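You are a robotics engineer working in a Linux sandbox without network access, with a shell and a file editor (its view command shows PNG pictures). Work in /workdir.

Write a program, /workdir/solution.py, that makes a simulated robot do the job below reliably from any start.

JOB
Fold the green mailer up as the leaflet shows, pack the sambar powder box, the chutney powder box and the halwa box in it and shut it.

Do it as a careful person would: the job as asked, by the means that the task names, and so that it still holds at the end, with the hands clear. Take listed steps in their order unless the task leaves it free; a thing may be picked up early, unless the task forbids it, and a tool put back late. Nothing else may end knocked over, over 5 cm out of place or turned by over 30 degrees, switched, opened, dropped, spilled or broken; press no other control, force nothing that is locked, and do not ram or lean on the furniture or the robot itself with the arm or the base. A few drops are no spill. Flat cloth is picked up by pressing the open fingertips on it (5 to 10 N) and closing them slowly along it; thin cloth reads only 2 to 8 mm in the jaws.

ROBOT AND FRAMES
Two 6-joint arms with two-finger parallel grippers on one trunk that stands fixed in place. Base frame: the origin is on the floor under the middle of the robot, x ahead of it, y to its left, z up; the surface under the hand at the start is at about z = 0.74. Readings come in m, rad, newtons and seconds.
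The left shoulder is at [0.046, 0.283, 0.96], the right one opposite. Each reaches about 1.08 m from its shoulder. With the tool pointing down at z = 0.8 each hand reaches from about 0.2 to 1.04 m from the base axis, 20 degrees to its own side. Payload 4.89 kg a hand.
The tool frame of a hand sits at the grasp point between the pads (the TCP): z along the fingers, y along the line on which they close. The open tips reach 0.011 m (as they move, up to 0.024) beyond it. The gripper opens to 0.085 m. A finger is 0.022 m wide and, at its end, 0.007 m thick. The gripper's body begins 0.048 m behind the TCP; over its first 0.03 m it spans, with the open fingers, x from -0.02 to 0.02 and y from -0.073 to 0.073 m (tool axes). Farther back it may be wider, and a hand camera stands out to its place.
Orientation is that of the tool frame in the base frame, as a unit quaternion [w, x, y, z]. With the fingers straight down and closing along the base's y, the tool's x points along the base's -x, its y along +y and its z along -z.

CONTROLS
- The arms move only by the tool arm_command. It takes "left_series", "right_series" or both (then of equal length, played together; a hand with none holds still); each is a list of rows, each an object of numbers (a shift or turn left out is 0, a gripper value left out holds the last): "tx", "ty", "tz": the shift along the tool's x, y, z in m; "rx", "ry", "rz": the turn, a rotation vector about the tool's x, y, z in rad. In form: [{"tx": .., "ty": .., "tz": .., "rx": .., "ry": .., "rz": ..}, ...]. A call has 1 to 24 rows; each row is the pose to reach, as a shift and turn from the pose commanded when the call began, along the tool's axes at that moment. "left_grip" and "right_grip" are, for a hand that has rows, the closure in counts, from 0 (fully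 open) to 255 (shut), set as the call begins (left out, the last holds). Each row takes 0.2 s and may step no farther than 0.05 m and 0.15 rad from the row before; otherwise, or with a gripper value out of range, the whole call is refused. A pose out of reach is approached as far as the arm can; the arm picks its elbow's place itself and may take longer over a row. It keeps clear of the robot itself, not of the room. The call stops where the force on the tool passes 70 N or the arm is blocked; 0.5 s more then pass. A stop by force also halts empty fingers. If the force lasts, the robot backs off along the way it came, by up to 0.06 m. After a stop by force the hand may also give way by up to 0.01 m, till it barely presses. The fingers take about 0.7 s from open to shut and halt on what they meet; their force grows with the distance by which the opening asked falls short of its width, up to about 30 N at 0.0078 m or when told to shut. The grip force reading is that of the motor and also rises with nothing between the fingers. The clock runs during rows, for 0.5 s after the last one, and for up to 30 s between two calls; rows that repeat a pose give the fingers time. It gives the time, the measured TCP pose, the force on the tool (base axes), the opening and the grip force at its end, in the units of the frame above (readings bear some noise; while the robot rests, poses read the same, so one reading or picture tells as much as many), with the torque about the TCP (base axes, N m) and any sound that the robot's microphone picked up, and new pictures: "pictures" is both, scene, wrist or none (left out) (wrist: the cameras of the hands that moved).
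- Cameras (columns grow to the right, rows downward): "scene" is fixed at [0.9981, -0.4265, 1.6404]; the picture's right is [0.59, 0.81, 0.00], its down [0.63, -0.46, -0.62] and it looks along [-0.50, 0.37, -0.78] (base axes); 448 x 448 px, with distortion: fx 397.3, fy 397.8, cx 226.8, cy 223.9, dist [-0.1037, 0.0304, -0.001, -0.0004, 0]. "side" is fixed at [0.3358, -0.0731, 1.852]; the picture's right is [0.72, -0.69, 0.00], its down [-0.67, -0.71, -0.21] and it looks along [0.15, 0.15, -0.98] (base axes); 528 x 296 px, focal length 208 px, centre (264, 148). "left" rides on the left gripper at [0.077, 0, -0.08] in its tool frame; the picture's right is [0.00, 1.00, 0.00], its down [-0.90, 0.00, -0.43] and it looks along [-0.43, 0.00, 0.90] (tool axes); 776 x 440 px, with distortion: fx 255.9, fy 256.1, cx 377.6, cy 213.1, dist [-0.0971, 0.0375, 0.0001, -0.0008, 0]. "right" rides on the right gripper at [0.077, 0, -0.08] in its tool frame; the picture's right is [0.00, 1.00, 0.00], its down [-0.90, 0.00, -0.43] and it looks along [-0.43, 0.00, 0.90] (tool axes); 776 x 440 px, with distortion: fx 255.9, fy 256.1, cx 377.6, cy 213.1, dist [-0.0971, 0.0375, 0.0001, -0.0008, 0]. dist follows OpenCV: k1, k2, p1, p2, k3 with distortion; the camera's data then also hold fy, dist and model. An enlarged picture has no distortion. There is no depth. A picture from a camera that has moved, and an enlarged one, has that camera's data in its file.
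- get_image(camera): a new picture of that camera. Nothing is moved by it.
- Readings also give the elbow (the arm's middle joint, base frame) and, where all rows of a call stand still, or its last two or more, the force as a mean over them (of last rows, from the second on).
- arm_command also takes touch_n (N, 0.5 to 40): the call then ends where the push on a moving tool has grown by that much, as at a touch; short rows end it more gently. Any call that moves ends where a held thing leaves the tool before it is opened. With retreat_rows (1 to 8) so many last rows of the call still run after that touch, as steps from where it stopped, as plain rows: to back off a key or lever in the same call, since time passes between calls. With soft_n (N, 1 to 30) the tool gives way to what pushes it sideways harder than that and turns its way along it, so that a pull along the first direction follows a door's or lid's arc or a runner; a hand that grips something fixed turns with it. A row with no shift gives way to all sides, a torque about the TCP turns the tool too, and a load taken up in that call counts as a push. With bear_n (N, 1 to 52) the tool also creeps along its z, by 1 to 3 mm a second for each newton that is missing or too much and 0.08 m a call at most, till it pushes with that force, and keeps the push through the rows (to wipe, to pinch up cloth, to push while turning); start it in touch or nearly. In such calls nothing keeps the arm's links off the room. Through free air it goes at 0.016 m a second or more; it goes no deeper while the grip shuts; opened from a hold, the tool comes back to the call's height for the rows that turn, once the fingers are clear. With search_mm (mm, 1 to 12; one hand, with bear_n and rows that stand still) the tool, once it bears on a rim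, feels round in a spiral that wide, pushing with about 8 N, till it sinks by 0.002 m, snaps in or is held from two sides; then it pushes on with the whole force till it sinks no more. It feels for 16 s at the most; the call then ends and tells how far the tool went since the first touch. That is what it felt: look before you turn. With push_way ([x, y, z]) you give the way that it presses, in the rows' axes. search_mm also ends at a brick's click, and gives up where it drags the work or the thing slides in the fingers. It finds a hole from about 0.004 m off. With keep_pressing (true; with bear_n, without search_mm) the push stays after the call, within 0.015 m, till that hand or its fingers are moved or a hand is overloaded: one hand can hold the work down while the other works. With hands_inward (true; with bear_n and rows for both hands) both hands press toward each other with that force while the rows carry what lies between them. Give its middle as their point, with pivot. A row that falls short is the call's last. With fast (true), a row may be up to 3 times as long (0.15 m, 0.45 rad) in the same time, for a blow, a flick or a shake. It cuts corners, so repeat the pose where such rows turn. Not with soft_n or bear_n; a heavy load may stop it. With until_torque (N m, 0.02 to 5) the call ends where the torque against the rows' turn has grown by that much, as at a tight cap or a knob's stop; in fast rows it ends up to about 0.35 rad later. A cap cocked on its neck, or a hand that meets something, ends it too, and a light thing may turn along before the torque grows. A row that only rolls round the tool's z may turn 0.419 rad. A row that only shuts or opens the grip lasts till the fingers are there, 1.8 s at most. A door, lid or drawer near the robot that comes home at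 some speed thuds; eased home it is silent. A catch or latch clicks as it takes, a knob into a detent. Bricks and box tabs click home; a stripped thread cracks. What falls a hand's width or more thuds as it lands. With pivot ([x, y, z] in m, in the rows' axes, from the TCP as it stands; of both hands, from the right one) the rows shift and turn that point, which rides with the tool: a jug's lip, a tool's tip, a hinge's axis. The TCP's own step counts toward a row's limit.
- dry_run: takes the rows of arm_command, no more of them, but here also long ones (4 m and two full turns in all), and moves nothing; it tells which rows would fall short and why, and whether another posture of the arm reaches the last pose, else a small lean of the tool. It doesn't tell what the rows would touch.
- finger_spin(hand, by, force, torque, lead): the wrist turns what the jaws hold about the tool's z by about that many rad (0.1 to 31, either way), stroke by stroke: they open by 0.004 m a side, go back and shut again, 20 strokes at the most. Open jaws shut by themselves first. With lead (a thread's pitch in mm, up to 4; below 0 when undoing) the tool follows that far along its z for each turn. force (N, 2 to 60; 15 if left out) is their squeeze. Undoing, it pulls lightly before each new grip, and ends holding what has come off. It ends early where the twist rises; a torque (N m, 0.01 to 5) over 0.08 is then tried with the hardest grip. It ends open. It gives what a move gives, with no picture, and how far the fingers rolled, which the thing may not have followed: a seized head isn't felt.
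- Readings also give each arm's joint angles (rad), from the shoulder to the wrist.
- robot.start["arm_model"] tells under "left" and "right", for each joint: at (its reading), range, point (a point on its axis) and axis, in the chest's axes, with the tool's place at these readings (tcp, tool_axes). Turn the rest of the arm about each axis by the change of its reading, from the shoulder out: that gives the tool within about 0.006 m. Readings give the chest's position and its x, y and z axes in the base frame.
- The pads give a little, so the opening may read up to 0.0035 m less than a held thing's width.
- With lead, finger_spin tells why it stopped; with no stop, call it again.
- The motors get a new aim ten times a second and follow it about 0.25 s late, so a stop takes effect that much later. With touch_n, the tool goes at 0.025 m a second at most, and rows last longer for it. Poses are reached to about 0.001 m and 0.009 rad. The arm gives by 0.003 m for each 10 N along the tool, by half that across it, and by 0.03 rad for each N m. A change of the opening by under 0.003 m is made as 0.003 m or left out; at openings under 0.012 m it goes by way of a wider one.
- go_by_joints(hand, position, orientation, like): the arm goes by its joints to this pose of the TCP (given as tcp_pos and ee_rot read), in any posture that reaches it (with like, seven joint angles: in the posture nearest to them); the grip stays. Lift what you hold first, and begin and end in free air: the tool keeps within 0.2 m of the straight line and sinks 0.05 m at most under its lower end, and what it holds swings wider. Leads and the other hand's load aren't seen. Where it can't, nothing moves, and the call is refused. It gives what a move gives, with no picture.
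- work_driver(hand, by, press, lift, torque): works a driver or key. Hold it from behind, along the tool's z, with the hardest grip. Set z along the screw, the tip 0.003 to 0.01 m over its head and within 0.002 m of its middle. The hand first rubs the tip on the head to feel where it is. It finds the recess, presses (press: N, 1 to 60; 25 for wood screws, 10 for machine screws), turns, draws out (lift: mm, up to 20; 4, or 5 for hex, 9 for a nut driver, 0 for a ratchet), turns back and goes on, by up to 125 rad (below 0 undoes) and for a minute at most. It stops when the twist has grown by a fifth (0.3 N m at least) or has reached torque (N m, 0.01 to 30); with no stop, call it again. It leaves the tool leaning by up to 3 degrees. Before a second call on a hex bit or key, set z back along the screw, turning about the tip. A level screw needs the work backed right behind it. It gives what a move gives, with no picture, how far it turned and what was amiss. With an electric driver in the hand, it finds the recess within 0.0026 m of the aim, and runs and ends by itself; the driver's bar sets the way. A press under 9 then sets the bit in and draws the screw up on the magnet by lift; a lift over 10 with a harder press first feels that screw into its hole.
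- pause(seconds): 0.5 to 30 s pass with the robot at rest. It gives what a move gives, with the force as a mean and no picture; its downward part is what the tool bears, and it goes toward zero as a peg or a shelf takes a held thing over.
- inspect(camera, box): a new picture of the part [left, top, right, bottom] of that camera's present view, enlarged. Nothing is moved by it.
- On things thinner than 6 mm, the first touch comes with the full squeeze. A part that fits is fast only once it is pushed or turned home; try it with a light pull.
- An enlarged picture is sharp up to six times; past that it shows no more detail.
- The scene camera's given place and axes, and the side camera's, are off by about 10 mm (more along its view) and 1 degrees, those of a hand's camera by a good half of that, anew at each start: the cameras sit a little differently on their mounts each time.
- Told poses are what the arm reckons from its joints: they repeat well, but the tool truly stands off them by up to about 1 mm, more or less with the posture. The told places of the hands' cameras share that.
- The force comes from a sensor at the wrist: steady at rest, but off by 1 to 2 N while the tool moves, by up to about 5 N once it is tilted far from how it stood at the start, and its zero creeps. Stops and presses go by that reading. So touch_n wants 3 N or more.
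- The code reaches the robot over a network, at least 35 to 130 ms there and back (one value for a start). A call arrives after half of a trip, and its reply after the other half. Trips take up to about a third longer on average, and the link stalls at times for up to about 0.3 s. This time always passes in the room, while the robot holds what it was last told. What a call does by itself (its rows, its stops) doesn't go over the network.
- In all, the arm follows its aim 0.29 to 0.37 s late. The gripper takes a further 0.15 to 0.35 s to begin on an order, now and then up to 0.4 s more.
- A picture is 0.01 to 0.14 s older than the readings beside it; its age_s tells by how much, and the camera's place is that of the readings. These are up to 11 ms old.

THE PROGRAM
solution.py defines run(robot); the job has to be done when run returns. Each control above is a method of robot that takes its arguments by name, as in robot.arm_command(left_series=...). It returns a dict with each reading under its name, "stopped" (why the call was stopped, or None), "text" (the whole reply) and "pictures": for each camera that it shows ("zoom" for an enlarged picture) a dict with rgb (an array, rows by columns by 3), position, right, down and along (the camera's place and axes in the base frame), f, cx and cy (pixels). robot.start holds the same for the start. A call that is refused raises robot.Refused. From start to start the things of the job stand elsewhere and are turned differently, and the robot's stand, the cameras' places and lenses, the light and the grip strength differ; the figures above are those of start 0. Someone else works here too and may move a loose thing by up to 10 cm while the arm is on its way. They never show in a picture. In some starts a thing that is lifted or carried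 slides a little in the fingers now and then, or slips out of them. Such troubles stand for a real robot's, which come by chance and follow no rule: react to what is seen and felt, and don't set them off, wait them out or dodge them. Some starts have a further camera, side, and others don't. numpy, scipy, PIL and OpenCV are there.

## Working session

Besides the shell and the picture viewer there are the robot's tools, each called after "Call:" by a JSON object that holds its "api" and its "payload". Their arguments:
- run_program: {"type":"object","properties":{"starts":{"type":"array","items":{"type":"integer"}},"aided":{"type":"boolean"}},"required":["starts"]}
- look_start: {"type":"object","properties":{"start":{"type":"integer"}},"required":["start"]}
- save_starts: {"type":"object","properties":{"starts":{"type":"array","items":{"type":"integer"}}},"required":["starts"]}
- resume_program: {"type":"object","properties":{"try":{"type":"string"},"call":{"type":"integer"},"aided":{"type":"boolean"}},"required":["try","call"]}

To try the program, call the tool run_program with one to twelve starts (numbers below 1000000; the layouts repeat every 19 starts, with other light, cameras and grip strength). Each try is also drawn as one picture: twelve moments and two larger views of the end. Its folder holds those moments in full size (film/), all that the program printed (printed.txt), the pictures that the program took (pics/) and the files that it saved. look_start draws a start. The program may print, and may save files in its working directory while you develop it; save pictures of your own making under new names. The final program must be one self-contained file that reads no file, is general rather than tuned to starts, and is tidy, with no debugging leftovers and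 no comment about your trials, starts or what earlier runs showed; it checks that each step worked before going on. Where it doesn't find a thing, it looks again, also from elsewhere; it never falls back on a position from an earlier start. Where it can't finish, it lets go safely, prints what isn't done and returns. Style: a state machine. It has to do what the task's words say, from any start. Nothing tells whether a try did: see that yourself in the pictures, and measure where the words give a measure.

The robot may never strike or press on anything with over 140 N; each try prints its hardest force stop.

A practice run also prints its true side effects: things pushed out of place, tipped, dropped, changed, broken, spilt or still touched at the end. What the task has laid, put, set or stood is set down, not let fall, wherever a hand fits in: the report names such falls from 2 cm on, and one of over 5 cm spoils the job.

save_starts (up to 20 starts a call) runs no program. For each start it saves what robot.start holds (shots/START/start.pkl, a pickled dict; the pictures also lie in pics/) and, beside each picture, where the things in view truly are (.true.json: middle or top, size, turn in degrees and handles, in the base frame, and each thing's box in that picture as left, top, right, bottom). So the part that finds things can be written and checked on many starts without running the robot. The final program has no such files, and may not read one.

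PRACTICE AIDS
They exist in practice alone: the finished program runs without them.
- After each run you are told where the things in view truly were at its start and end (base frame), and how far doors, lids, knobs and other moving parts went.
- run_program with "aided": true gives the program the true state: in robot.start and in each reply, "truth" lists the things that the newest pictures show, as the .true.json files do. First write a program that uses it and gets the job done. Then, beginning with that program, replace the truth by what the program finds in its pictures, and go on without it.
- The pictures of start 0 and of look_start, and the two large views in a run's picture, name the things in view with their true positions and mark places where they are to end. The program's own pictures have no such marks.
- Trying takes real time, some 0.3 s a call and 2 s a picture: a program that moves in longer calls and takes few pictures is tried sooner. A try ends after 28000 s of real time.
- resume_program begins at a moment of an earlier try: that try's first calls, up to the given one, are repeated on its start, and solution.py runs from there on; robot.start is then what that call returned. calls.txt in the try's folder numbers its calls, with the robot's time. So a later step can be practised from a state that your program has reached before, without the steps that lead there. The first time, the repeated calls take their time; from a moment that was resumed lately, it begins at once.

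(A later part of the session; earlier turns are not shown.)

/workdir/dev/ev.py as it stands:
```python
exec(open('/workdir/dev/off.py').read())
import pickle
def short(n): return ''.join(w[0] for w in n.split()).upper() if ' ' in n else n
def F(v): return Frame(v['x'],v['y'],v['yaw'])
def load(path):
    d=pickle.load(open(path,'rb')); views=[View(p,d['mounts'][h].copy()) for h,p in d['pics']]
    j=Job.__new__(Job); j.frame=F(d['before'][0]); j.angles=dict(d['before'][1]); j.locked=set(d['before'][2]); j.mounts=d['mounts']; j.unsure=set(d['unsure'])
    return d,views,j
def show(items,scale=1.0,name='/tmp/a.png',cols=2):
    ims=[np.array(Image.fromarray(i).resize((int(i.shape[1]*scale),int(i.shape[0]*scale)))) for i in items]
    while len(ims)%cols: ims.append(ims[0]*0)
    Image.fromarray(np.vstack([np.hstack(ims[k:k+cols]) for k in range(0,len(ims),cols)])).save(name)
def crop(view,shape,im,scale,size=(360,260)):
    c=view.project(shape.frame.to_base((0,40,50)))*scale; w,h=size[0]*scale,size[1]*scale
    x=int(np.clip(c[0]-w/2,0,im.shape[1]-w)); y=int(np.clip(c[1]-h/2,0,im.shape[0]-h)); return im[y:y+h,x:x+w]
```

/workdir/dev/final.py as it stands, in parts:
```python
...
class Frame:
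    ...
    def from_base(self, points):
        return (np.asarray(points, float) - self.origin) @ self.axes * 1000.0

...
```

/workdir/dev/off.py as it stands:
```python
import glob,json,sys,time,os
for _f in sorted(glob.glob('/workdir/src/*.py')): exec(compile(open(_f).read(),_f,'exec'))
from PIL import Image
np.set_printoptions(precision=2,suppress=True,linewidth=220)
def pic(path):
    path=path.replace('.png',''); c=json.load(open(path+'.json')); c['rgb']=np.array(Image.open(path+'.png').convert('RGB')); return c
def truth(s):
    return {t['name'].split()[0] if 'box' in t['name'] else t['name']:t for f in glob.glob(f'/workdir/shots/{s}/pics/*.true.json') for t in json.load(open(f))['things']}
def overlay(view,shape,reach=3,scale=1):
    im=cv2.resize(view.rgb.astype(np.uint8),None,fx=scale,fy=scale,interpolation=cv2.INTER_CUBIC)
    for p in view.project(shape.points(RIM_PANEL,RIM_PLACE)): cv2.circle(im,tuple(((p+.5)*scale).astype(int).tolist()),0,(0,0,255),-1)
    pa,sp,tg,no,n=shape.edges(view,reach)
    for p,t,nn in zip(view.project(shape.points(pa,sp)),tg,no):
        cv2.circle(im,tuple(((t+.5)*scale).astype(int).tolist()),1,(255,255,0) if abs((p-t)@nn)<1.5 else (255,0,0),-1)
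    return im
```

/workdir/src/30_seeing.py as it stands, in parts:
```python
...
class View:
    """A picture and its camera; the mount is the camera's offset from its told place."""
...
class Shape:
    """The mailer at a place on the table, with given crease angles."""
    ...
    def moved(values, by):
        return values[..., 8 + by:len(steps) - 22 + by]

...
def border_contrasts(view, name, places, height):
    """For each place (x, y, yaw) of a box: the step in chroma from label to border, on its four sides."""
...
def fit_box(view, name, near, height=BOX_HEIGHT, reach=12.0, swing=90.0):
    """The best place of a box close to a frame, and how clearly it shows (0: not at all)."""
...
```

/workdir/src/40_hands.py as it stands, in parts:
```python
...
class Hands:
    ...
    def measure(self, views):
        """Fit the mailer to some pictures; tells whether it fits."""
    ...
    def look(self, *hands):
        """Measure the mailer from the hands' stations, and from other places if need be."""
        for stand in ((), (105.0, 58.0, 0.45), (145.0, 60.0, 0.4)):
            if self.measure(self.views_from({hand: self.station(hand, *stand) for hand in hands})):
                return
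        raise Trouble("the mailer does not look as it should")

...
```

Call:
{"api": "run_program", "payload": {"starts": [1,3,5,6], "aided": true}}

```text
start 1: the program ran to its end; ended at 834 s after 472 calls; force stops 0; side effects: none; picture: runs/046_start1/film.png
truly, at the start (base frame, m): green mailer middle [0.42, -0.126, 0.741], turned -93.0 degrees; sambar powder box middle [0.406, 0.243, 0.75], turned -102.0 degrees; green mailer inside top [0.424, -0.126, 0.743], turned -93.0 degrees; chutney powder box middle [0.568, 0.171, 0.75], turned -31.0 degrees; halwa box middle [0.538, -0.467, 0.75], turned -25.0 degrees; green mailer right back ear middle [0.504, -0.262, 0.741], turned to 0.0 degrees (shut 90.0, open 0.0); green mailer right lid wing middle [0.597, -0.256, 0.741], turned to 0.0 degrees (shut 90.0, open 0.0); green mailer right wall top middle [0.411, -0.3, 0.741], turned to 0.0 degrees (shut 90.0, open 0.0); green mailer right outer wall middle [0.413, -0.265, 0.741], turned to 0.0 degrees (shut 90.0, open 0.0); green mailer right inner wall middle [0.409, -0.334, 0.741], turned to 0.0 degrees (shut 90.0, open 0.0); green mailer left lid wing middle [0.61, -0.015, 0.741], turned to 0.0 degrees (shut 90.0, open 0.0); green mailer back wall middle [0.512, -0.13, 0.741], turned to -0.0 degrees (shut 90.0, open 0.0); green mailer left back ear middle [0.518, 0.001, 0.741], turned to 0.0 degrees (shut 90.0, open 0.0); green mailer lid middle [0.602, -0.135, 0.741], turned to -0.0 degrees (shut 90.0, open 0.0); green mailer right front ear middle [0.323, -0.252, 0.741], turned to -0.0 degrees (shut 90.0, open 0.0); green mailer left inner wall middle [0.431, 0.083, 0.741], turned to 0.0 degrees (shut 90.0, open 0.0)
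truly, at the end (base frame, m): green mailer middle [0.564, -0.006, 0.741], turned -92.0 degrees; sambar powder box middle [0.559, 0.055, 0.753], turned -2.0 degrees; green mailer inside top [0.568, -0.006, 0.743], turned -92.0 degrees; chutney powder box middle [0.555, -0.064, 0.753], turned -3.0 degrees; halwa box middle [0.563, -0.006, 0.753], turned -2.0 degrees; green mailer tuck flap middle [0.507, -0.004, 0.869], turned to 64.2 degrees (shut 90.0, open 0.0); green mailer lid middle [0.578, -0.006, 0.843], turned to 48.6 degrees (shut 90.0, open 0.0); green mailer left lid wing middle [0.565, 0.088, 0.825], turned to 97.3 degrees (shut 90.0, open 0.0); green mailer front wall middle [0.503, -0.004, 0.773], turned to 89.5 degrees (shut 90.0, open 0.0); green mailer right lid wing middle [0.559, -0.101, 0.825], turned to 95.1 degrees (shut 90.0, open 0.0); green mailer right wall top middle [0.56, -0.111, 0.805], turned to 79.7 degrees (shut 90.0, open 0.0); green mailer left wall top middle [0.567, 0.099, 0.805], turned to 90.0 degrees (shut 90.0, open 0.0); green mailer right front ear middle [0.527, -0.11, 0.772], turned to 89.5 degrees (shut 90.0, open 0.0); green mailer left front ear middle [0.533, 0.1, 0.772], turned to 89.5 degrees (shut 90.0, open 0.0); green mailer right inner wall middle [0.561, -0.107, 0.775], turned to 99.5 degrees (shut 90.0, open 0.0); green mailer left inner wall middle [0.567, 0.096, 0.774], turned to 89.3 degrees (shut 90.0, open 0.0)
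truly, parts that move: green mailer right back ear turns from 90 (shut) to 0 (open) degrees: 0 at the start, -25.1 to 149.5 on the way, 89.6 at the end; green mailer right lid wing turns from 90 (shut) to 0 (open) degrees: 0 at the start, 0 to 162.2 on the way, 95.1 at the end; green mailer right wall top turns from 90 (shut) to 0 (open) degrees: 0 at the start, -0.3 to 81 on the way, 79.7 at the end; green mailer right outer wall turns from 90 (shut) to 0 (open) degrees: 0 at the start, -0.1 to 90.4 on the way, 89.7 at the end; green mailer right inner wall turns from 90 (shut) to 0 (open) degrees: 0 at the start, 0 to 111.7 on the way, 99.5 at the end; green mailer left lid wing turns from 90 (shut) to 0 (open) degrees: 0 at the start, 0 to 165.9 on the way, 97.3 at the end; green mailer back wall turns from 90 (shut) to 0 (open) degrees: -0 at the start, -0.1 to 146.8 on the way, 91 at the end; green mailer left back ear turns from 90 (shut) to 0 (open) degrees: 0 at the start, -25.1 to 154.7 on the way, 89.5 at the end

start 3: the program ran to its end; ended at 1105 s after 720 calls; force stops 0; side effects: none; picture: runs/046_start3/film.png
truly, at the start (base frame, m): green mailer middle [0.471, 0.149, 0.741], turned 165.0 degrees; sambar powder box middle [0.472, 0.345, 0.75], turned 138.0 degrees; green mailer inside top [0.47, 0.145, 0.743], turned 165.0 degrees; chutney powder box middle [0.641, 0.326, 0.75], turned -23.0 degrees; halwa box middle [0.325, -0.226, 0.75], turned 158.0 degrees; green mailer left lid wing middle [0.54, -0.059, 0.741], turned to 0.0 degrees (shut 90.0, open 0.0); green mailer left back ear middle [0.575, 0.028, 0.741], turned to 0.0 degrees (shut 90.0, open 0.0); green mailer lid middle [0.424, -0.027, 0.741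], turned to -0.0 degrees (shut 90.0, open 0.0); green mailer tuck flap middle [0.401, -0.111, 0.741], turned to -0.0 degrees (shut 90.0, open 0.0); green mailer front wall middle [0.495, 0.238, 0.741], turned to 0.0 degrees (shut 90.0, open 0.0); green mailer left front ear middle [0.622, 0.203, 0.741], turned to -0.0 degrees (shut 90.0, open 0.0); green mailer back wall middle [0.447, 0.06, 0.741], turned to -0.0 degrees (shut 90.0, open 0.0); green mailer left outer wall middle [0.606, 0.113, 0.741], turned to -0.0 degrees (shut 90.0, open 0.0); green mailer left wall top middle [0.64, 0.104, 0.741], turned to 0.0 degrees (shut 90.0, open 0.0); green mailer left inner wall middle [0.673, 0.095, 0.741], turned to 0.0 degrees (shut 90.0, open 0.0); green mailer right front ear middle [0.367, 0.271, 0.741], turned to -0.0 degrees (shut 90.0, open 0.0)
truly, at the end (base frame, m): green mailer middle [0.47, -0.001, 0.741], turned -90.0 degrees; sambar powder box middle [0.455, 0.268, 0.75], turned -177.0 degrees; green mailer inside top [0.474, -0.001, 0.743], turned -90.0 degrees; chutney powder box middle [0.643, 0.405, 0.75], turned 0.0 degrees; halwa box middle [0.441, -0.41, 0.75], turned -180.0 degrees; green mailer tuck flap middle [0.516, -0.001, 0.947], turned to 24.1 degrees (shut 90.0, open 0.0); green mailer right lid wing middle [0.528, -0.122, 0.864], turned to 0.5 degrees (shut 90.0, open 0.0); green mailer left lid wing middle [0.53, 0.119, 0.864], turned to 0.4 degrees (shut 90.0, open 0.0); green mailer right wall top middle [0.469, -0.106, 0.805], turned to 79.4 degrees (shut 90.0, open 0.0); green mailer left wall top middle [0.471, 0.104, 0.804], turned to 92.6 degrees (shut 90.0, open 0.0); green mailer lid middle [0.529, -0.001, 0.863], turned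 to 2.3 degrees (shut 90.0, open 0.0); green mailer right front ear middle [0.435, -0.106, 0.772], turned to 89.5 degrees (shut 90.0, open 0.0); green mailer left front ear middle [0.437, 0.105, 0.772], turned to 89.5 degrees (shut 90.0, open 0.0); green mailer right inner wall middle [0.469, -0.102, 0.775], turned to 99.8 degrees (shut 90.0, open 0.0); green mailer right outer wall middle [0.469, -0.109, 0.773], turned to 89.6 degrees (shut 90.0, open 0.0); green mailer left outer wall middle [0.471, 0.108, 0.773], turned to 89.6 degrees (shut 90.0, open 0.0)
truly, parts that move: green mailer left lid wing turns from 90 (shut) to 0 (open) degrees: 0 at the start, 0 to 0.4 on the way, 0.4 at the end; green mailer left back ear turns from 90 (shut) to 0 (open) degrees: 0 at the start, -22 to 154.1 on the way, 89.5 at the end; green mailer lid turns from 90 (shut) to 0 (open) degrees: -0 at the start, -0 to 12.3 on the way, 2.3 at the end; green mailer tuck flap turns from 90 (shut) to 0 (open) degrees: -0 at the start, -0.1 to 55.3 on the way, 24.1 at the end; green mailer front wall turns from 90 (shut) to 0 (open) degrees: 0 at the start, 0 to 144.8 on the way, 90 at the end; green mailer left front ear turns from 90 (shut) to 0 (open) degrees: -0 at the start, -23.3 to 150.7 on the way, 89.5 at the end; green mailer back wall turns from 90 (shut) to 0 (open) degrees: -0 at the start, -0.1 to 145.7 on the way, 89.3 at the end; green mailer left outer wall turns from 90 (shut) to 0 (open) degrees: -0 at the start, -0.1 to 90.3 on the way, 89.6 at the end

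start 5: the program ran to its end; ended at 805 s after 464 calls; force stops 0; side effects: none; picture: runs/046_start5/film.png
truly, at the start (base frame, m): green mailer middle [0.387, 0.007, 0.741], turned -92.0 degrees; sambar powder box middle [0.532, 0.44, 0.75], turned 75.0 degrees; green mailer inside top [0.391, 0.007, 0.743], turned -92.0 degrees; chutney powder box middle [0.54, 0.324, 0.75], turned 85.0 degrees; halwa box middle [0.378, -0.364, 0.75], turned -172.0 degrees; green mailer right lid wing middle [0.565, -0.121, 0.741], turned to 0.0 degrees (shut 90.0, open 0.0); green mailer right back ear middle [0.472, -0.128, 0.741], turned to 0.0 degrees (shut 90.0, open 0.0); green mailer lid middle [0.569, 0.0, 0.741], turned to -0.0 degrees (shut 90.0, open 0.0); green mailer back wall middle [0.479, 0.003, 0.741], turned to -0.0 degrees (shut 90.0, open 0.0); green mailer tuck flap middle [0.656, -0.004, 0.741], turned to -0.0 degrees (shut 90.0, open 0.0); green mailer right outer wall middle [0.381, -0.133, 0.741], turned to -0.0 degrees (shut 90.0, open 0.0); green mailer right wall top middle [0.38, -0.168, 0.741], turned to 0.0 degrees (shut 90.0, open 0.0); green mailer right inner wall middle [0.379, -0.202, 0.741], turned to 0.0 degrees (shut 90.0, open 0.0); green mailer left lid wing middle [0.575, 0.12, 0.741], turned to 0.0 degrees (shut 90.0, open 0.0); green mailer right front ear middle [0.291, -0.121, 0.741], turned to -0.0 degrees (shut 90.0, open 0.0); green mailer left back ear middle [0.483, 0.135, 0.741], turned to 0.0 degrees (shut 90.0, open 0.0)
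truly, at the end (base frame, m): green mailer middle [0.461, 0.0, 0.741], turned -90.0 degrees; sambar powder box middle [0.467, 0.055, 0.753], turned 178.0 degrees; green mailer inside top [0.465, 0.0, 0.743], turned -90.0 degrees; halwa box middle [0.46, 0.001, 0.753], turned -180.0 degrees; green mailer lid middle [0.462, 0.0, 0.802], turned to 91.3 degrees (shut 90.0, open 0.0); green mailer front wall middle [0.4, 0.001, 0.773], turned to 89.4 degrees (shut 90.0, open 0.0); green mailer tuck flap middle [0.403, 0.001, 0.772], turned to 88.2 degrees (shut 90.0, open 0.0); green mailer right wall top middle [0.46, -0.105, 0.805], turned to 77.7 degrees (shut 90.0, open 0.0); green mailer left wall top middle [0.462, 0.105, 0.804], turned to 93.0 degrees (shut 90.0, open 0.0); green mailer left lid wing middle [0.462, 0.094, 0.779], turned to 96.9 degrees (shut 90.0, open 0.0); green mailer right lid wing middle [0.461, -0.095, 0.779], turned to 94.3 degrees (shut 90.0, open 0.0); green mailer back wall middle [0.521, 0.0, 0.773], turned to 90.9 degrees (shut 90.0, open 0.0); green mailer right front ear middle [0.426, -0.105, 0.772], turned to 89.5 degrees (shut 90.0, open 0.0); green mailer left front ear middle [0.428, 0.106, 0.772], turned to 89.5 degrees (shut 90.0, open 0.0); green mailer right inner wall middle [0.46, -0.101, 0.775], turned to 101.5 degrees (shut 90.0, open 0.0); green mailer left inner wall middle [0.462, 0.102, 0.773], turned to 86.3 degrees (shut 90.0, open 0.0)
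truly, parts that move: green mailer right lid wing turns from 90 (shut) to 0 (open) degrees: 0 at the start, 0 to 160.5 on the way, 94.3 at the end; green mailer right back ear turns from 90 (shut) to 0 (open) degrees: 0 at the start, -19.7 to 150.7 on the way, 89.5 at the end; green mailer lid turns from 90 (shut) to 0 (open) degrees: -0 at the start, -2 to 91.4 on the way, 91.3 at the end; green mailer back wall turns from 90 (shut) to 0 (open) degrees: -0 at the start, -0.1 to 144.8 on the way, 90.9 at the end; green mailer tuck flap turns from 90 (shut) to 0 (open) degrees: -0 at the start, -0 to 109.6 on the way, 88.2 at the end; green mailer right outer wall turns from 90 (shut) to 0 (open) degrees: -0 at the start, -0 to 90.4 on the way, 89.7 at the end; green mailer right wall top turns from 90 (shut) to 0 (open) degrees: 0 at the start, -0.2 to 78.6 on the way, 77.7 at the end; green mailer right inner wall turns from 90 (shut) to 0 (open) degrees: 0 at the start, 0 to 120.5 on the way, 101.5 at the end

start 6: the program ran to its end; ended at 1120 s after 622 calls; force stops 2, the hardest at 70 N; side effects: none; picture: runs/046_start6/film.png
truly, at the start (base frame, m): green mailer middle [0.487, 0.069, 0.741], turned -173.0 degrees; sambar powder box middle [0.415, 0.257, 0.75], turned 151.0 degrees; green mailer inside top [0.488, 0.065, 0.743], turned -173.0 degrees; chutney powder box middle [0.417, 0.399, 0.75], turned -63.0 degrees; halwa box middle [0.337, -0.437, 0.75], turned 161.0 degrees; green mailer left lid wing middle [0.628, -0.099, 0.741], turned to 0.0 degrees (shut 90.0, open 0.0); leaflet middle [0.83, -0.115, 0.873], turned -91.0 degrees; green mailer tuck flap middle [0.518, -0.198, 0.741], turned to -0.0 degrees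 (shut 90.0, open 0.0); green mailer lid middle [0.508, -0.112, 0.741], turned to -0.0 degrees (shut 90.0, open 0.0); green mailer left back ear middle [0.629, -0.006, 0.741], turned to 0.0 degrees (shut 90.0, open 0.0); green mailer back wall middle [0.498, -0.022, 0.741], turned to -0.0 degrees (shut 90.0, open 0.0); green mailer left outer wall middle [0.626, 0.085, 0.741], turned to -0.0 degrees (shut 90.0, open 0.0); green mailer right lid wing middle [0.388, -0.127, 0.741], turned to 0.0 degrees (shut 90.0, open 0.0); green mailer left wall top middle [0.661, 0.089, 0.741], turned to 0.0 degrees (shut 90.0, open 0.0); green mailer left front ear middle [0.608, 0.174, 0.741], turned to -0.0 degrees (shut 90.0, open 0.0); green mailer left inner wall middle [0.695, 0.093, 0.741], turned to 0.0 degrees (shut 90.0, open 0.0)
truly, at the end (base frame, m): green mailer middle [0.464, -0.001, 0.741], turned -91.0 degrees; sambar powder box middle [0.464, 0.053, 0.753], turned -180.0 degrees; green mailer inside top [0.468, -0.001, 0.743], turned -91.0 degrees; chutney powder box middle [0.467, -0.055, 0.753], turned 3.0 degrees; halwa box middle [0.465, -0.001, 0.753], turned 179.0 degrees; green mailer lid middle [0.465, -0.001, 0.802], turned to 91.5 degrees (shut 90.0, open 0.0); green mailer front wall middle [0.403, 0.0, 0.773], turned to 89.5 degrees (shut 90.0, open 0.0); green mailer tuck flap middle [0.406, 0.0, 0.772], turned to 88.1 degrees (shut 90.0, open 0.0); green mailer right wall top middle [0.462, -0.106, 0.805], turned to 79.0 degrees (shut 90.0, open 0.0); green mailer left wall top middle [0.466, 0.105, 0.804], turned to 93.7 degrees (shut 90.0, open 0.0); green mailer right lid wing middle [0.463, -0.095, 0.779], turned to 96.7 degrees (shut 90.0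, open 0.0); green mailer left lid wing middle [0.466, 0.094, 0.779], turned to 96.4 degrees (shut 90.0, open 0.0); green mailer back wall middle [0.524, -0.002, 0.773], turned to 90.8 degrees (shut 90.0, open 0.0); green mailer right inner wall middle [0.462, -0.102, 0.775], turned to 100.2 degrees (shut 90.0, open 0.0); green mailer right front ear middle [0.429, -0.105, 0.772], turned to 89.5 degrees (shut 90.0, open 0.0); green mailer left front ear middle [0.432, 0.105, 0.772], turned to 89.5 degrees (shut 90.0, open 0.0)
truly, parts that move: green mailer left lid wing turns from 90 (shut) to 0 (open) degrees: 0 at the start, 0 to 163.9 on the way, 96.4 at the end; green mailer tuck flap turns from 90 (shut) to 0 (open) degrees: -0 at the start, -0 to 111.4 on the way, 88.1 at the end; green mailer lid turns from 90 (shut) to 0 (open) degrees: -0 at the start, -0 to 91.5 on the way, 91.5 at the end; green mailer left back ear turns from 90 (shut) to 0 (open) degrees: 0 at the start, -20.6 to 153.5 on the way, 89.5 at the end; green mailer back wall turns from 90 (shut) to 0 (open) degrees: -0 at the start, -0 to 145.2 on the way, 90.8 at the end; green mailer left outer wall turns from 90 (shut) to 0 (open) degrees: -0 at the start, -0.1 to 90.4 on the way, 89.6 at the end; green mailer right lid wing turns from 90 (shut) to 0 (open) degrees: 0 at the start, 0 to 164.3 on the way, 96.7 at the end; green mailer left wall top turns from 90 (shut) to 0 (open) degrees: 0 at the start, -0.4 to 99.5 on the way, 93.7 at the end
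```

```bash
cd /workdir && cat > dev/sum.py <<'E'
"""short account of the newest runs"""
import sys,glob,re,collections
pre=sys.argv[1] if sys.argv[1:] else sorted(glob.glob('/workdir/runs/*'))[-1].split('/')[-1][:3]
for d in sorted(glob.glob(f'/workdir/runs/{pre}*')):
    L=open(d+'/log.txt').read().splitlines(); c=collections.Counter(l.split()[1] for l in L if l.startswith('=='))
    print('#',d.split('/')[-1],' '.join(f'{k}{v}' for k,v in c.items()),'|',L[-1][:70])
    E=[];n=0
    for l in L:
        m=re.search(r'\[(\d+)\] look(\d) (FAILED)? q([\d.]+).*err\[\s*(\S+)\s+(\S+?)\s*\] (\S+)(.*)',l)
        if m:
            e=max(abs(float(m[5])),abs(float(m[6]))); E.append((int(m[2]),e,float(m[4])))
            bad=[x for x in re.findall(r'(\w+)=(-?\d+)\((-?\d+)\)',m[8]) if abs(int(x[1])-int(x[2]))>6]
            if m[3] or e>(3 if m[2]=='2' else 7) or bad: n+=1; n<7 and print('  ',l[:150])
        elif re.search(r'While|!!|SHORT|thud|Traceback|Error|TROUBLE',l): n+=1; n<12 and print('  ',l[:170])
    if E: print('   q min',*[f'{min([q for k,e,q in E if k==v] or [0]):.2f}' for v in (2,1)],'presses',sum('pressed, gap' in l for l in L),re.findall(r'[LR][IT]=\d+',' '.join([l for l in L if 'rolled' in l][-1:])))
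E
python dev/sum.py
```

```text
# 046_start1 survey1 clear3 align3 front2 back4 ears3 sides3 pack6 wings3 shut10 | Not done: shutting the lid
   [99] look2  q0.76 0.445 -0.000 -90 err[-0.3  0.5] 0.2 front=91(84)
   [106] look1  q0.76 0.446 -0.001 -90 err[-1.   0.5] 0.2 front=91(84)
   [116] look2  q0.74 0.443 0.001 -91 err[-0.2  0.6] 0.2 front=92(84) tuck=27?
   [123] look1  q0.77 0.443 0.000 -91 err[-1.1  0.8] 0.2 front=92(84) tuck=27?
   [136] look2  q0.63 0.441 0.001 -91 err[-0.2  1.3] 0.3 back=84? lid=6 front=92(84) tuck=25
   [157] look2  q0.84 0.469 -0.001 -90 err[-0.5  1.3] 0.1 back=76? lid=5 front=77(85) tuck=25 RBE=87 RFE=89
   q min 0.63 0.71 presses 2 ['LI=89', 'LT=91', 'RI=98', 'RT=81']
# 046_start3 survey1 clear7 align4 front2 back4 ears3 sides3 pack18 | Not done: packing the boxes, folding the lid's wings, shutting the lid
   While setting the boxes aside: a box has slipped
   While setting the boxes aside: a box has slipped
   [180] look2  q0.78 0.434 0.001 -91 err[-0.2  0.6] 0.2 front=92(85) tuck=23?
   [187] look1  q0.76 0.433 0.001 -91 err[-0.   1.7] 0.2 front=92(85) tuck=23?
   [200] look2  q0.66 0.433 0.001 -91 err[-0.2  0.5] 0.3 back=82? lid=6(3) front=92(85) tuck=24
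   [241] look2  q0.84 0.470 0.000 -90 err[-0.1  0.1] 0.4 back=76? lid=4 front=78(85) tuck=25 RBE=88 RFE=89 LBE=92 LFE=91(89)
   While packing the boxes: the sambar box does not sit right in the fingers
   While packing the boxes: a box has slipped
   While packing the boxes: the sambar box does not sit right in the fingers
   While packing the boxes: the sambar box does not sit right in the fingers
   While packing the boxes: the sambar box does not sit right in the fingers
   q min 0.66 0.68 presses 2 ['LI=87', 'LT=93', 'RI=100', 'RT=79']
# 046_start5 survey1 clear4 align2 front2 back4 ears3 sides3 pack6 wings3 shut10 | Not done: shutting the lid
   [159] look2  q0.88 0.468 0.000 -90 err[0.5 1.8] 0.0 back=74? lid=4(2) front=78(85) tuck=23 RBE=89 RFE=90
   [179] look2  q0.86 0.468 -0.000 -90 err[0.5 1.9] 0.1 back=74? lid=3(2) front=78(86) tuck=23 RBE=89 RFE=90 LBE=90 LFE=91
   [412] look2  q0.87 0.459 -0.000 -90 err[-0.4  2.3] -0.2 lid=82(91) tuck=90? RW=96(94) LW=98
   [420] look2  q0.86 0.459 0.000 -90 err[-0.1  2.4] -0.1 lid=82(91) tuck=90? RW=96(94) LW=98
   [428] look2  q0.85 0.459 -0.000 -90 err[-0.3  2.4] -0.2 lid=82(91) tuck=90? RW=96(94) LW=98
   [436] look2  q0.85 0.459 0.000 -90 err[-0.1  2.3] -0.1 lid=82(91) tuck=90? RW=96(94) LW=98
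   q min 0.73 0.71 presses 3 ['LI=86', 'LT=94', 'RI=101', 'RT=78']
# 046_start6 survey1 clear2 align5 front2 back4 ears3 sides3 pack13 wings3 shut10 | Not done: shutting the lid
     !! call 43 stopped in row 21 (right hand): the force on the tool passed its limit at 70 N (the readings are from after the stop); the commanded pose is now the measured
   While turning the blank to face the robot: a move was stopped (stopped in row 21 (right hand): the force on the tool passed its limit at 70 N (the readings are from after
     !! call 54 stopped in row 8 (right hand): the force on the tool passed its limit at 70 N (the readings are from after the stop); the commanded pose is now the measured 
   While turning the blank to face the robot: a move was stopped (stopped in row 8 (right hand): the force on the tool passed its limit at 70 N (the readings are from after 
   [123] look2  q0.77 0.386 0.000 -90 err[-0.6 -1. ] 0.1 front=93(86) tuck=23?
   [130] look1  q0.76 0.386 0.000 -90 err[-0.9 -0.3] -0.0 front=93(86) tuck=24?
   While packing the boxes: the sambar box does not sit right in the fingers
   While packing the boxes: the sambar box does not sit right in the fingers
   q min 0.64 0.60 presses 3 ['LI=85', 'LT=94', 'RI=99', 'RT=80']
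```

```bash
cd /workdir && echo "-- 1"; sed -n '/== shut/,$p' runs/046_start1/log.txt | grep -v "^==" | cut -c1-170 | head -14; echo "-- 3"; sed -n '/== clear/,/== align/p' runs/046_start3/log.txt | cut -d'|' -f1 | grep -v look | cut -c1-150 | head -32 | paste -sd' ' | fold -w 230;  sed -n '/== pack/,$p' runs/046_start3/log.txt | cut -d'|' -f1 | grep -v -E "look|^==" | cut -c1-75 | head -36 | paste -sd' ' | fold -w 230; echo "-- 6"; sed -n '/== align/,/== front/p' runs/046_start6/log.txt | cut -c1-130 | grep -v -E "^==|While|!!"; grep surveyed runs/046_start6/log.txt | cut -d'|' -f1
```

```text
-- 1
[378] on the tuck | L[-1.5 -1.1  4.9] R[ 0.5 -0.6  1.9] | d[-0.3  2.1] 0.3 t0 | back=89 front=90 LW=98 RW=95 tuck=29
[380] tuck over | L[ 0.2 -1.9  3.4] R[ 0.8 -0.7  2.1] | d[-0.5  1.9] 0.2 t0 | back=89 front=90 LW=98 lid=3 RW=95 tuck=110
[385] look2  q0.90 0.460 -0.002 -91 err[-0.7  2. ] 0.2 lid=1 tuck=66(64) RW=94 LW=98
[387] astride | L[-1.4 -0.5  0.2] R[-0.5 -1.1  1.4] | d[-0.7  1.8] 0.2 t0 | back=89 LW=98 lid=3 RW=95 tuck=64
[388] entered | L[ 2.8  2.3 14.2] R[-0.5 -1.3  1. ] | d[-0.7  1.6] 0.3 t1 | back=91 front=90 LW=98 lid=61 RW=95 tuck=103
[389] lowered | L[ 0.1  7.8 54.4] R[-0.2 -1.3  1. ] | d[-0.8 -9.4] 0.5 t10 | back=91 front=91 LW=98 lid=61 RW=95 tuck=104
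[396] look2  q0.79 0.453 -0.003 -91 err[-0.4  2.1] -0.1 lid=33 tuck=98(64) RW=96 LW=99
[398] astride | L[-0.1 -2.2  2. ] R[-0.2 -1.   1.4] | d[-0.3  2.3] 0.1 t0 | back=91 front=89 LW=98 lid=37 RW=95 tuck=80
[399] entered | L[ 1.  -0.7  1.1] R[-0.2 -1.7  1.5] | d[-0.2 13.8] 0.1 t0 | front=89 LW=98 lid=68 RW=95 tuck=83
[400] lowered | L[ 0.8 -0.7  1.7] R[-0.4 -1.8  1.4] | d[-0.2 11.8] 0.1 t0 | front=89 LW=98 lid=80 RW=95 tuck=67
[406] look2  q0.86 0.465 -0.004 -92 err[-0.8  1.6] 0.2 lid=44 tuck=98(64) RW=96 LW=100(98)
[408] astride | L[ 1.6 -1.5  0.3] R[-0.  -1.9  1.5] | d[-1.4  9.2] 0.6 t0 | back=91 front=89 LW=98 lid=49 RW=95 tuck=73
[409] entered | L[ 1.5 -1.7  0.7] R[-0.1 -2.1  1.2] | d[-0.6 17. ] -0.0 t0 | front=89 LW=98 lid=70 RW=95 tuck=76
[410] lowered | L[1.9 0.5 1.6] R[-0.2 -2.   1.5] | d[-0.4 15.3] -0.3 t0 | front=89 LW=97 lid=81 RW=95 tuck=64
-- 3
== clear at call 12, 14 s [15] sambar seen [-2.  -2.3] -0.5 contrast 0.32  [19] sambar seen [-0.2 -4.2] 0.0 contrast 0.27  [20] gripped 52.0 lean 15.0  While setting the boxes aside: a box has slipped [21] recover  == clear at cal
l 27, 38 s [30] sambar seen [ -8.7 -13.4] -21.0 contrast 0.00  == clear at call 39, 50 s [42] chutney seen [-2. -3.] -0.5 contrast 0.59  [46] chutney seen [-0.3 -1.9] 0.0 contrast 0.31  [47] gripped 50.0 lean 15.0  [50] down [ -97
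.5 -292.1    7.8]  == clear at call 56, 72 s [59] halwa seen [14.  8.] -7.5 contrast 0.00  == clear at call 68, 87 s [71] halwa seen [-0.5 -0.3] 0.0 contrast 0.90  [75] halwa seen [-0.1 -0.5] 0.0 contrast 0.95  [76] gripped 50.0 l
ean -12.0  While setting the boxes aside: a box has slipped [77] recover  == clear at call 83, 108 s [86] halwa seen [-0.6  7.8] 1.0 contrast 0.92  [90] halwa seen [0. 0.] 0.0 contrast 0.88  [91] gripped 50.0 lean -12.0  [94] down
 [-116.3  547.1   10.5]  == clear at call 100, 132 s == align at call 100, 132 s
[303] tray []      sambar [-392.9   -2.4   10. ] -9 t0 chutney [-407.8  169.4   10. ] 1 t0 [306] sambar seen [-0.9 -3.2] 0.0 contrast 0.27  [310] sambar seen [ 0.2 -1. ] -0.5 contrast 0.22  [311] gripped 52.0 lean 15.0  [314] samb
ar seen [-2.  2.] 0.0 contrast 0.00  While packing the boxes: the sambar box does not sit right in the fingers [314] recover  [318] down [-393.    -5.4    8.3]  [330] tray []      sambar [-392.9   -2.1   10. ] -9 t0 chutney [-407.
7  169.8   10. ] 1 t0 [333] sambar seen [-0.2  1.4] -0.5 contrast 0.28  [337] sambar seen [ 0.3 -1.6] 0.0 contrast 0.25  [338] gripped 52.0 lean 15.0  While packing the boxes: a box has slipped [339] recover  [349] tray []      sa
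mbar [-269.9  -12.    10. ] 5 t0 chutney [-407.9  169.6   10. ] 1 t0  [352] sambar seen [13.4 -6.3] 5.5 contrast 0.00  [365] tray []      sambar [-270.1  -12.    10. ] 5 t0 chutney [-408.1  169.5   10. ] 1 t0  [368] sambar seen [ 
1.  -0.7] 0.0 contrast 0.28  [372] sambar seen [-0.4 -6. ] 0.0 contrast 0.21  [373] gripped 52.0 lean 15.0  [376] sambar seen [-2.4  2.6] 0.5 contrast 0.00  While packing the boxes: the sambar box does not sit right in the fingers
 [376] recover  [380] down [-269.9  -17.7    8.6]  [392] tray []      sambar [-269.9  -13.    10. ] 5 t0 chutney [-407.9  169.5   10. ] 1 t0  [395] sambar seen [0.3 4.4] 0.0 contrast 0.30  [399] sambar seen [-0.4 -5.6] -0.5 contra
st 0.20  [400] gripped 52.0 lean 15.0  [403] sambar seen [-0.  4.] 0.5 contrast 0.00  While packing the boxes: the sambar box does not sit right in the fingers [403] recover 
-- 6
[34] slid | L[-4.   1.6  8.1] R[ 3.2 -2.2  8.1] | d[-22.4   2.4] 3.2 t0 | 
[39] look2  q0.98 0.440 0.047 -129 err[-0.4 -1.6] 0.1 
[43] recover | L[ 1.8 -0.8  5.9] R[0.3 0.5 0.1] | d[ 56.1 -19.5] 29.8 t0 | 
[51] look2  q0.98 0.391 0.017 -100 err[-0.7 -1.2] 0.1 
[54] recover | L[-0.   0.7  1. ] R[0.  1.1 1.2] | d[2.8 6.6] -0.6 t0 | 
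[62] look2  q0.98 0.398 0.013 -100 err[-0.6 -1.2] 0.2 
[65] slid | L[-1.1 -3.6 11.7] R[-0.  -6.6 14.4] | d[-2.  -9.3] -1.0 t0 | 
[70] look2  q0.99 0.407 0.001 -91 err[-0.9 -1.1] 0.1 
[12] surveyed 0.97 near 0.195 far 0.730 turning 0.460 
```

```bash
cd /workdir && cat > /tmp/e1.py <<'E'
exec(open('/workdir/dev/ev.py').read())
ims=[]
d,views,j=load(f'/workdir/runs/046_start5/look412.pkl')
sh=Shape(F(d['tf']),{**j.angles,**d['ang']})
j.measure(views); s=Shape(j.frame,j.angles)
ims+=[crop(v,sh,overlay(v,s,3,3),3,(240,150)) for v in views]
for n in (314,376):
    d=pickle.load(open(f'/workdir/runs/046_start3/box{n}.pkl','rb')); h,p=d['pics'][0]; ims.append(cv2.resize(p['rgb'][:300,150:630],(720,450)))
    v=View(p,d['mounts'][h]); near=F(d['frame']).moved(-200,-14); b,c=fit_box(v,'sambar',near,100,15,18); print(border_contrasts(v,'sambar',np.array([[b.x,b.y,b.yaw]]),100))
show(ims)
E
python /tmp/e1.py
```

```text
[[[ 0.53  0.7 ]
  [-0.37 -0.37]
  [-0.12 -0.01]
  [ 0.62  0.86]]]
[[[ 0.52  0.69]
  [-0.45 -0.56]
  [-0.08 -0.02]
  [ 0.61  0.85]]]
```

View /tmp/a.png

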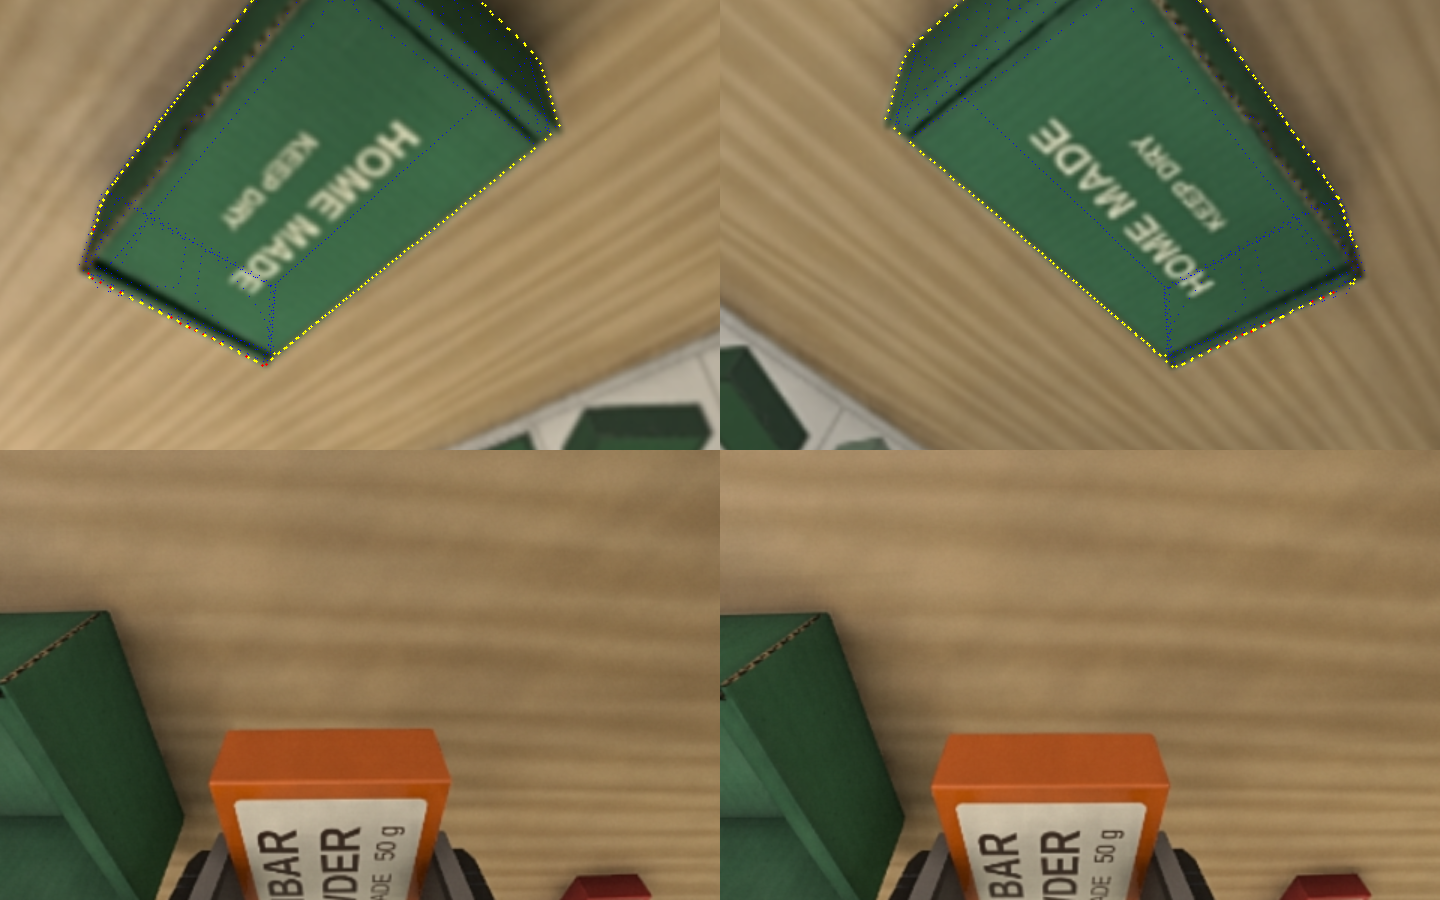

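```bash
cd /workdir && cat > /tmp/e4.py <<'E'
exec(open('/workdir/dev/ev.py').read())
for r in ('046_start3','046_start6','046_start5','046_start1'):
    k=0
    for f in sorted(glob.glob(f'/workdir/runs/{r}/box*.pkl')):
        d=pickle.load(open(f,'rb')); h,p=d['pics'][0]; fr=F(d['frame']); v=View(p,d['mounts'][h])
        for n,t in d['T'].items():
            if n.split()[0] in BOXES and t['centre'][2]>0.8 and k<3:
                n=n.split()[0]; k+=1; o=[]
                for z in (92,96,100,104,108,112):
                    b,c=fit_box(v,n,fr.moved(SIDES[h]*200,-14),z,15,18); o.append(round(float(c),2))
                print(r,f[-7:-4],n,fr.from_base(t['centre']),'tilt',t.get('tilt'),o,d['mounts'][h][:3].round(1))
E
python /tmp/e4.py; grep -h "recover" -B1 runs/046_start3/log.txt | head -4 | cut -c1-100; grep -E "^(2[01]|7[67]|33[89]) " runs/046_start3/calls.txt; cat runs/046_start3/printed.txt | head
```

```text
046_start3 314 sambar [-200.81  -10.32   89.  ] tilt 0 [0.3, 0.61, 0.0, 0.0, 0.0, 0.0] [ 1.9 -2.3 11. ]
046_start3 376 sambar [-200.13   -9.17   89.  ] tilt 0 [0.4, 0.56, 0.0, 0.0, 0.0, 0.01] [ 1.9 -2.3 11. ]
046_start3 403 sambar [-200.95   -9.21   90.  ] tilt 0 [0.11, 0.59, 0.0, 0.0, 0.0, 0.0] [ 1.9 -2.3 11. ]
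046_start6 262 sambar [-199.3   -15.93   89.  ] tilt 0 [0.21, 0.62, 0.0, 0.0, 0.0, 0.0] [ 0.6 -4.9  2.5]
046_start6 289 sambar [-199.33  -15.56   88.  ] tilt 0 [0.29, 0.62, 0.0, 0.0, 0.0, 0.0] [ 0.6 -4.9  2.5]
046_start6 316 sambar [-200.42  -14.6    90.  ] tilt 0 [0.0, 0.59, 0.36, 0.0, 0.0, 0.0] [ 0.6 -4.9  2.5]
046_start5 258 sambar [-200.4   -11.37   89.  ] tilt 0 [0.0, 0.47, 0.59, 0.0, 0.0, 0.01] [-5.5  3.3 10.3]
046_start5 283 chutney [-200.64  -11.51   90.  ] tilt 0 [0.0, 0.31, 0.6, 0.0, 0.0, 0.0] [-5.5  3.3 10.3]
046_start5 322 halwa [200.43 -11.2   91.  ] tilt 0 [0.0, 0.22, 0.78, 0.0, 0.0, 0.03] [ 1.7  0.6 14.7]
046_start1 249 sambar [-200.98  -19.39   90.  ] tilt 0 [0.0, 0.1, 0.61, 0.32, 0.0, 0.02] [-1.3  1.1 -3.5]
046_start1 274 chutney [-200.18  -17.99   89.  ] tilt 1 [0.0, 0.0, 0.51, 0.49, 0.0, 0.01] [-1.3  1.1 -3.5]
046_start1 313 halwa [198.6  -11.45  88.  ] tilt 0 [0.05, 0.61, 0.38, 0.0, 0.0, 0.0] [ 0.6 -4.5  2. ]
While setting the boxes aside: a box has slipped
[21] recover | L[ 0.2 -0.1 -0.2] R[-1.5 -1.2  0.9] | d[ 0.6 -0.6] 0.1 t0 | 
--
While setting the boxes aside: a box has slipped
20 27.4 s arm_command
21 30.4 s arm_command
76 99.3 s arm_command
77 100.9 s arm_command
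338 601.6 s arm_command
339 603.7 s arm_command
```

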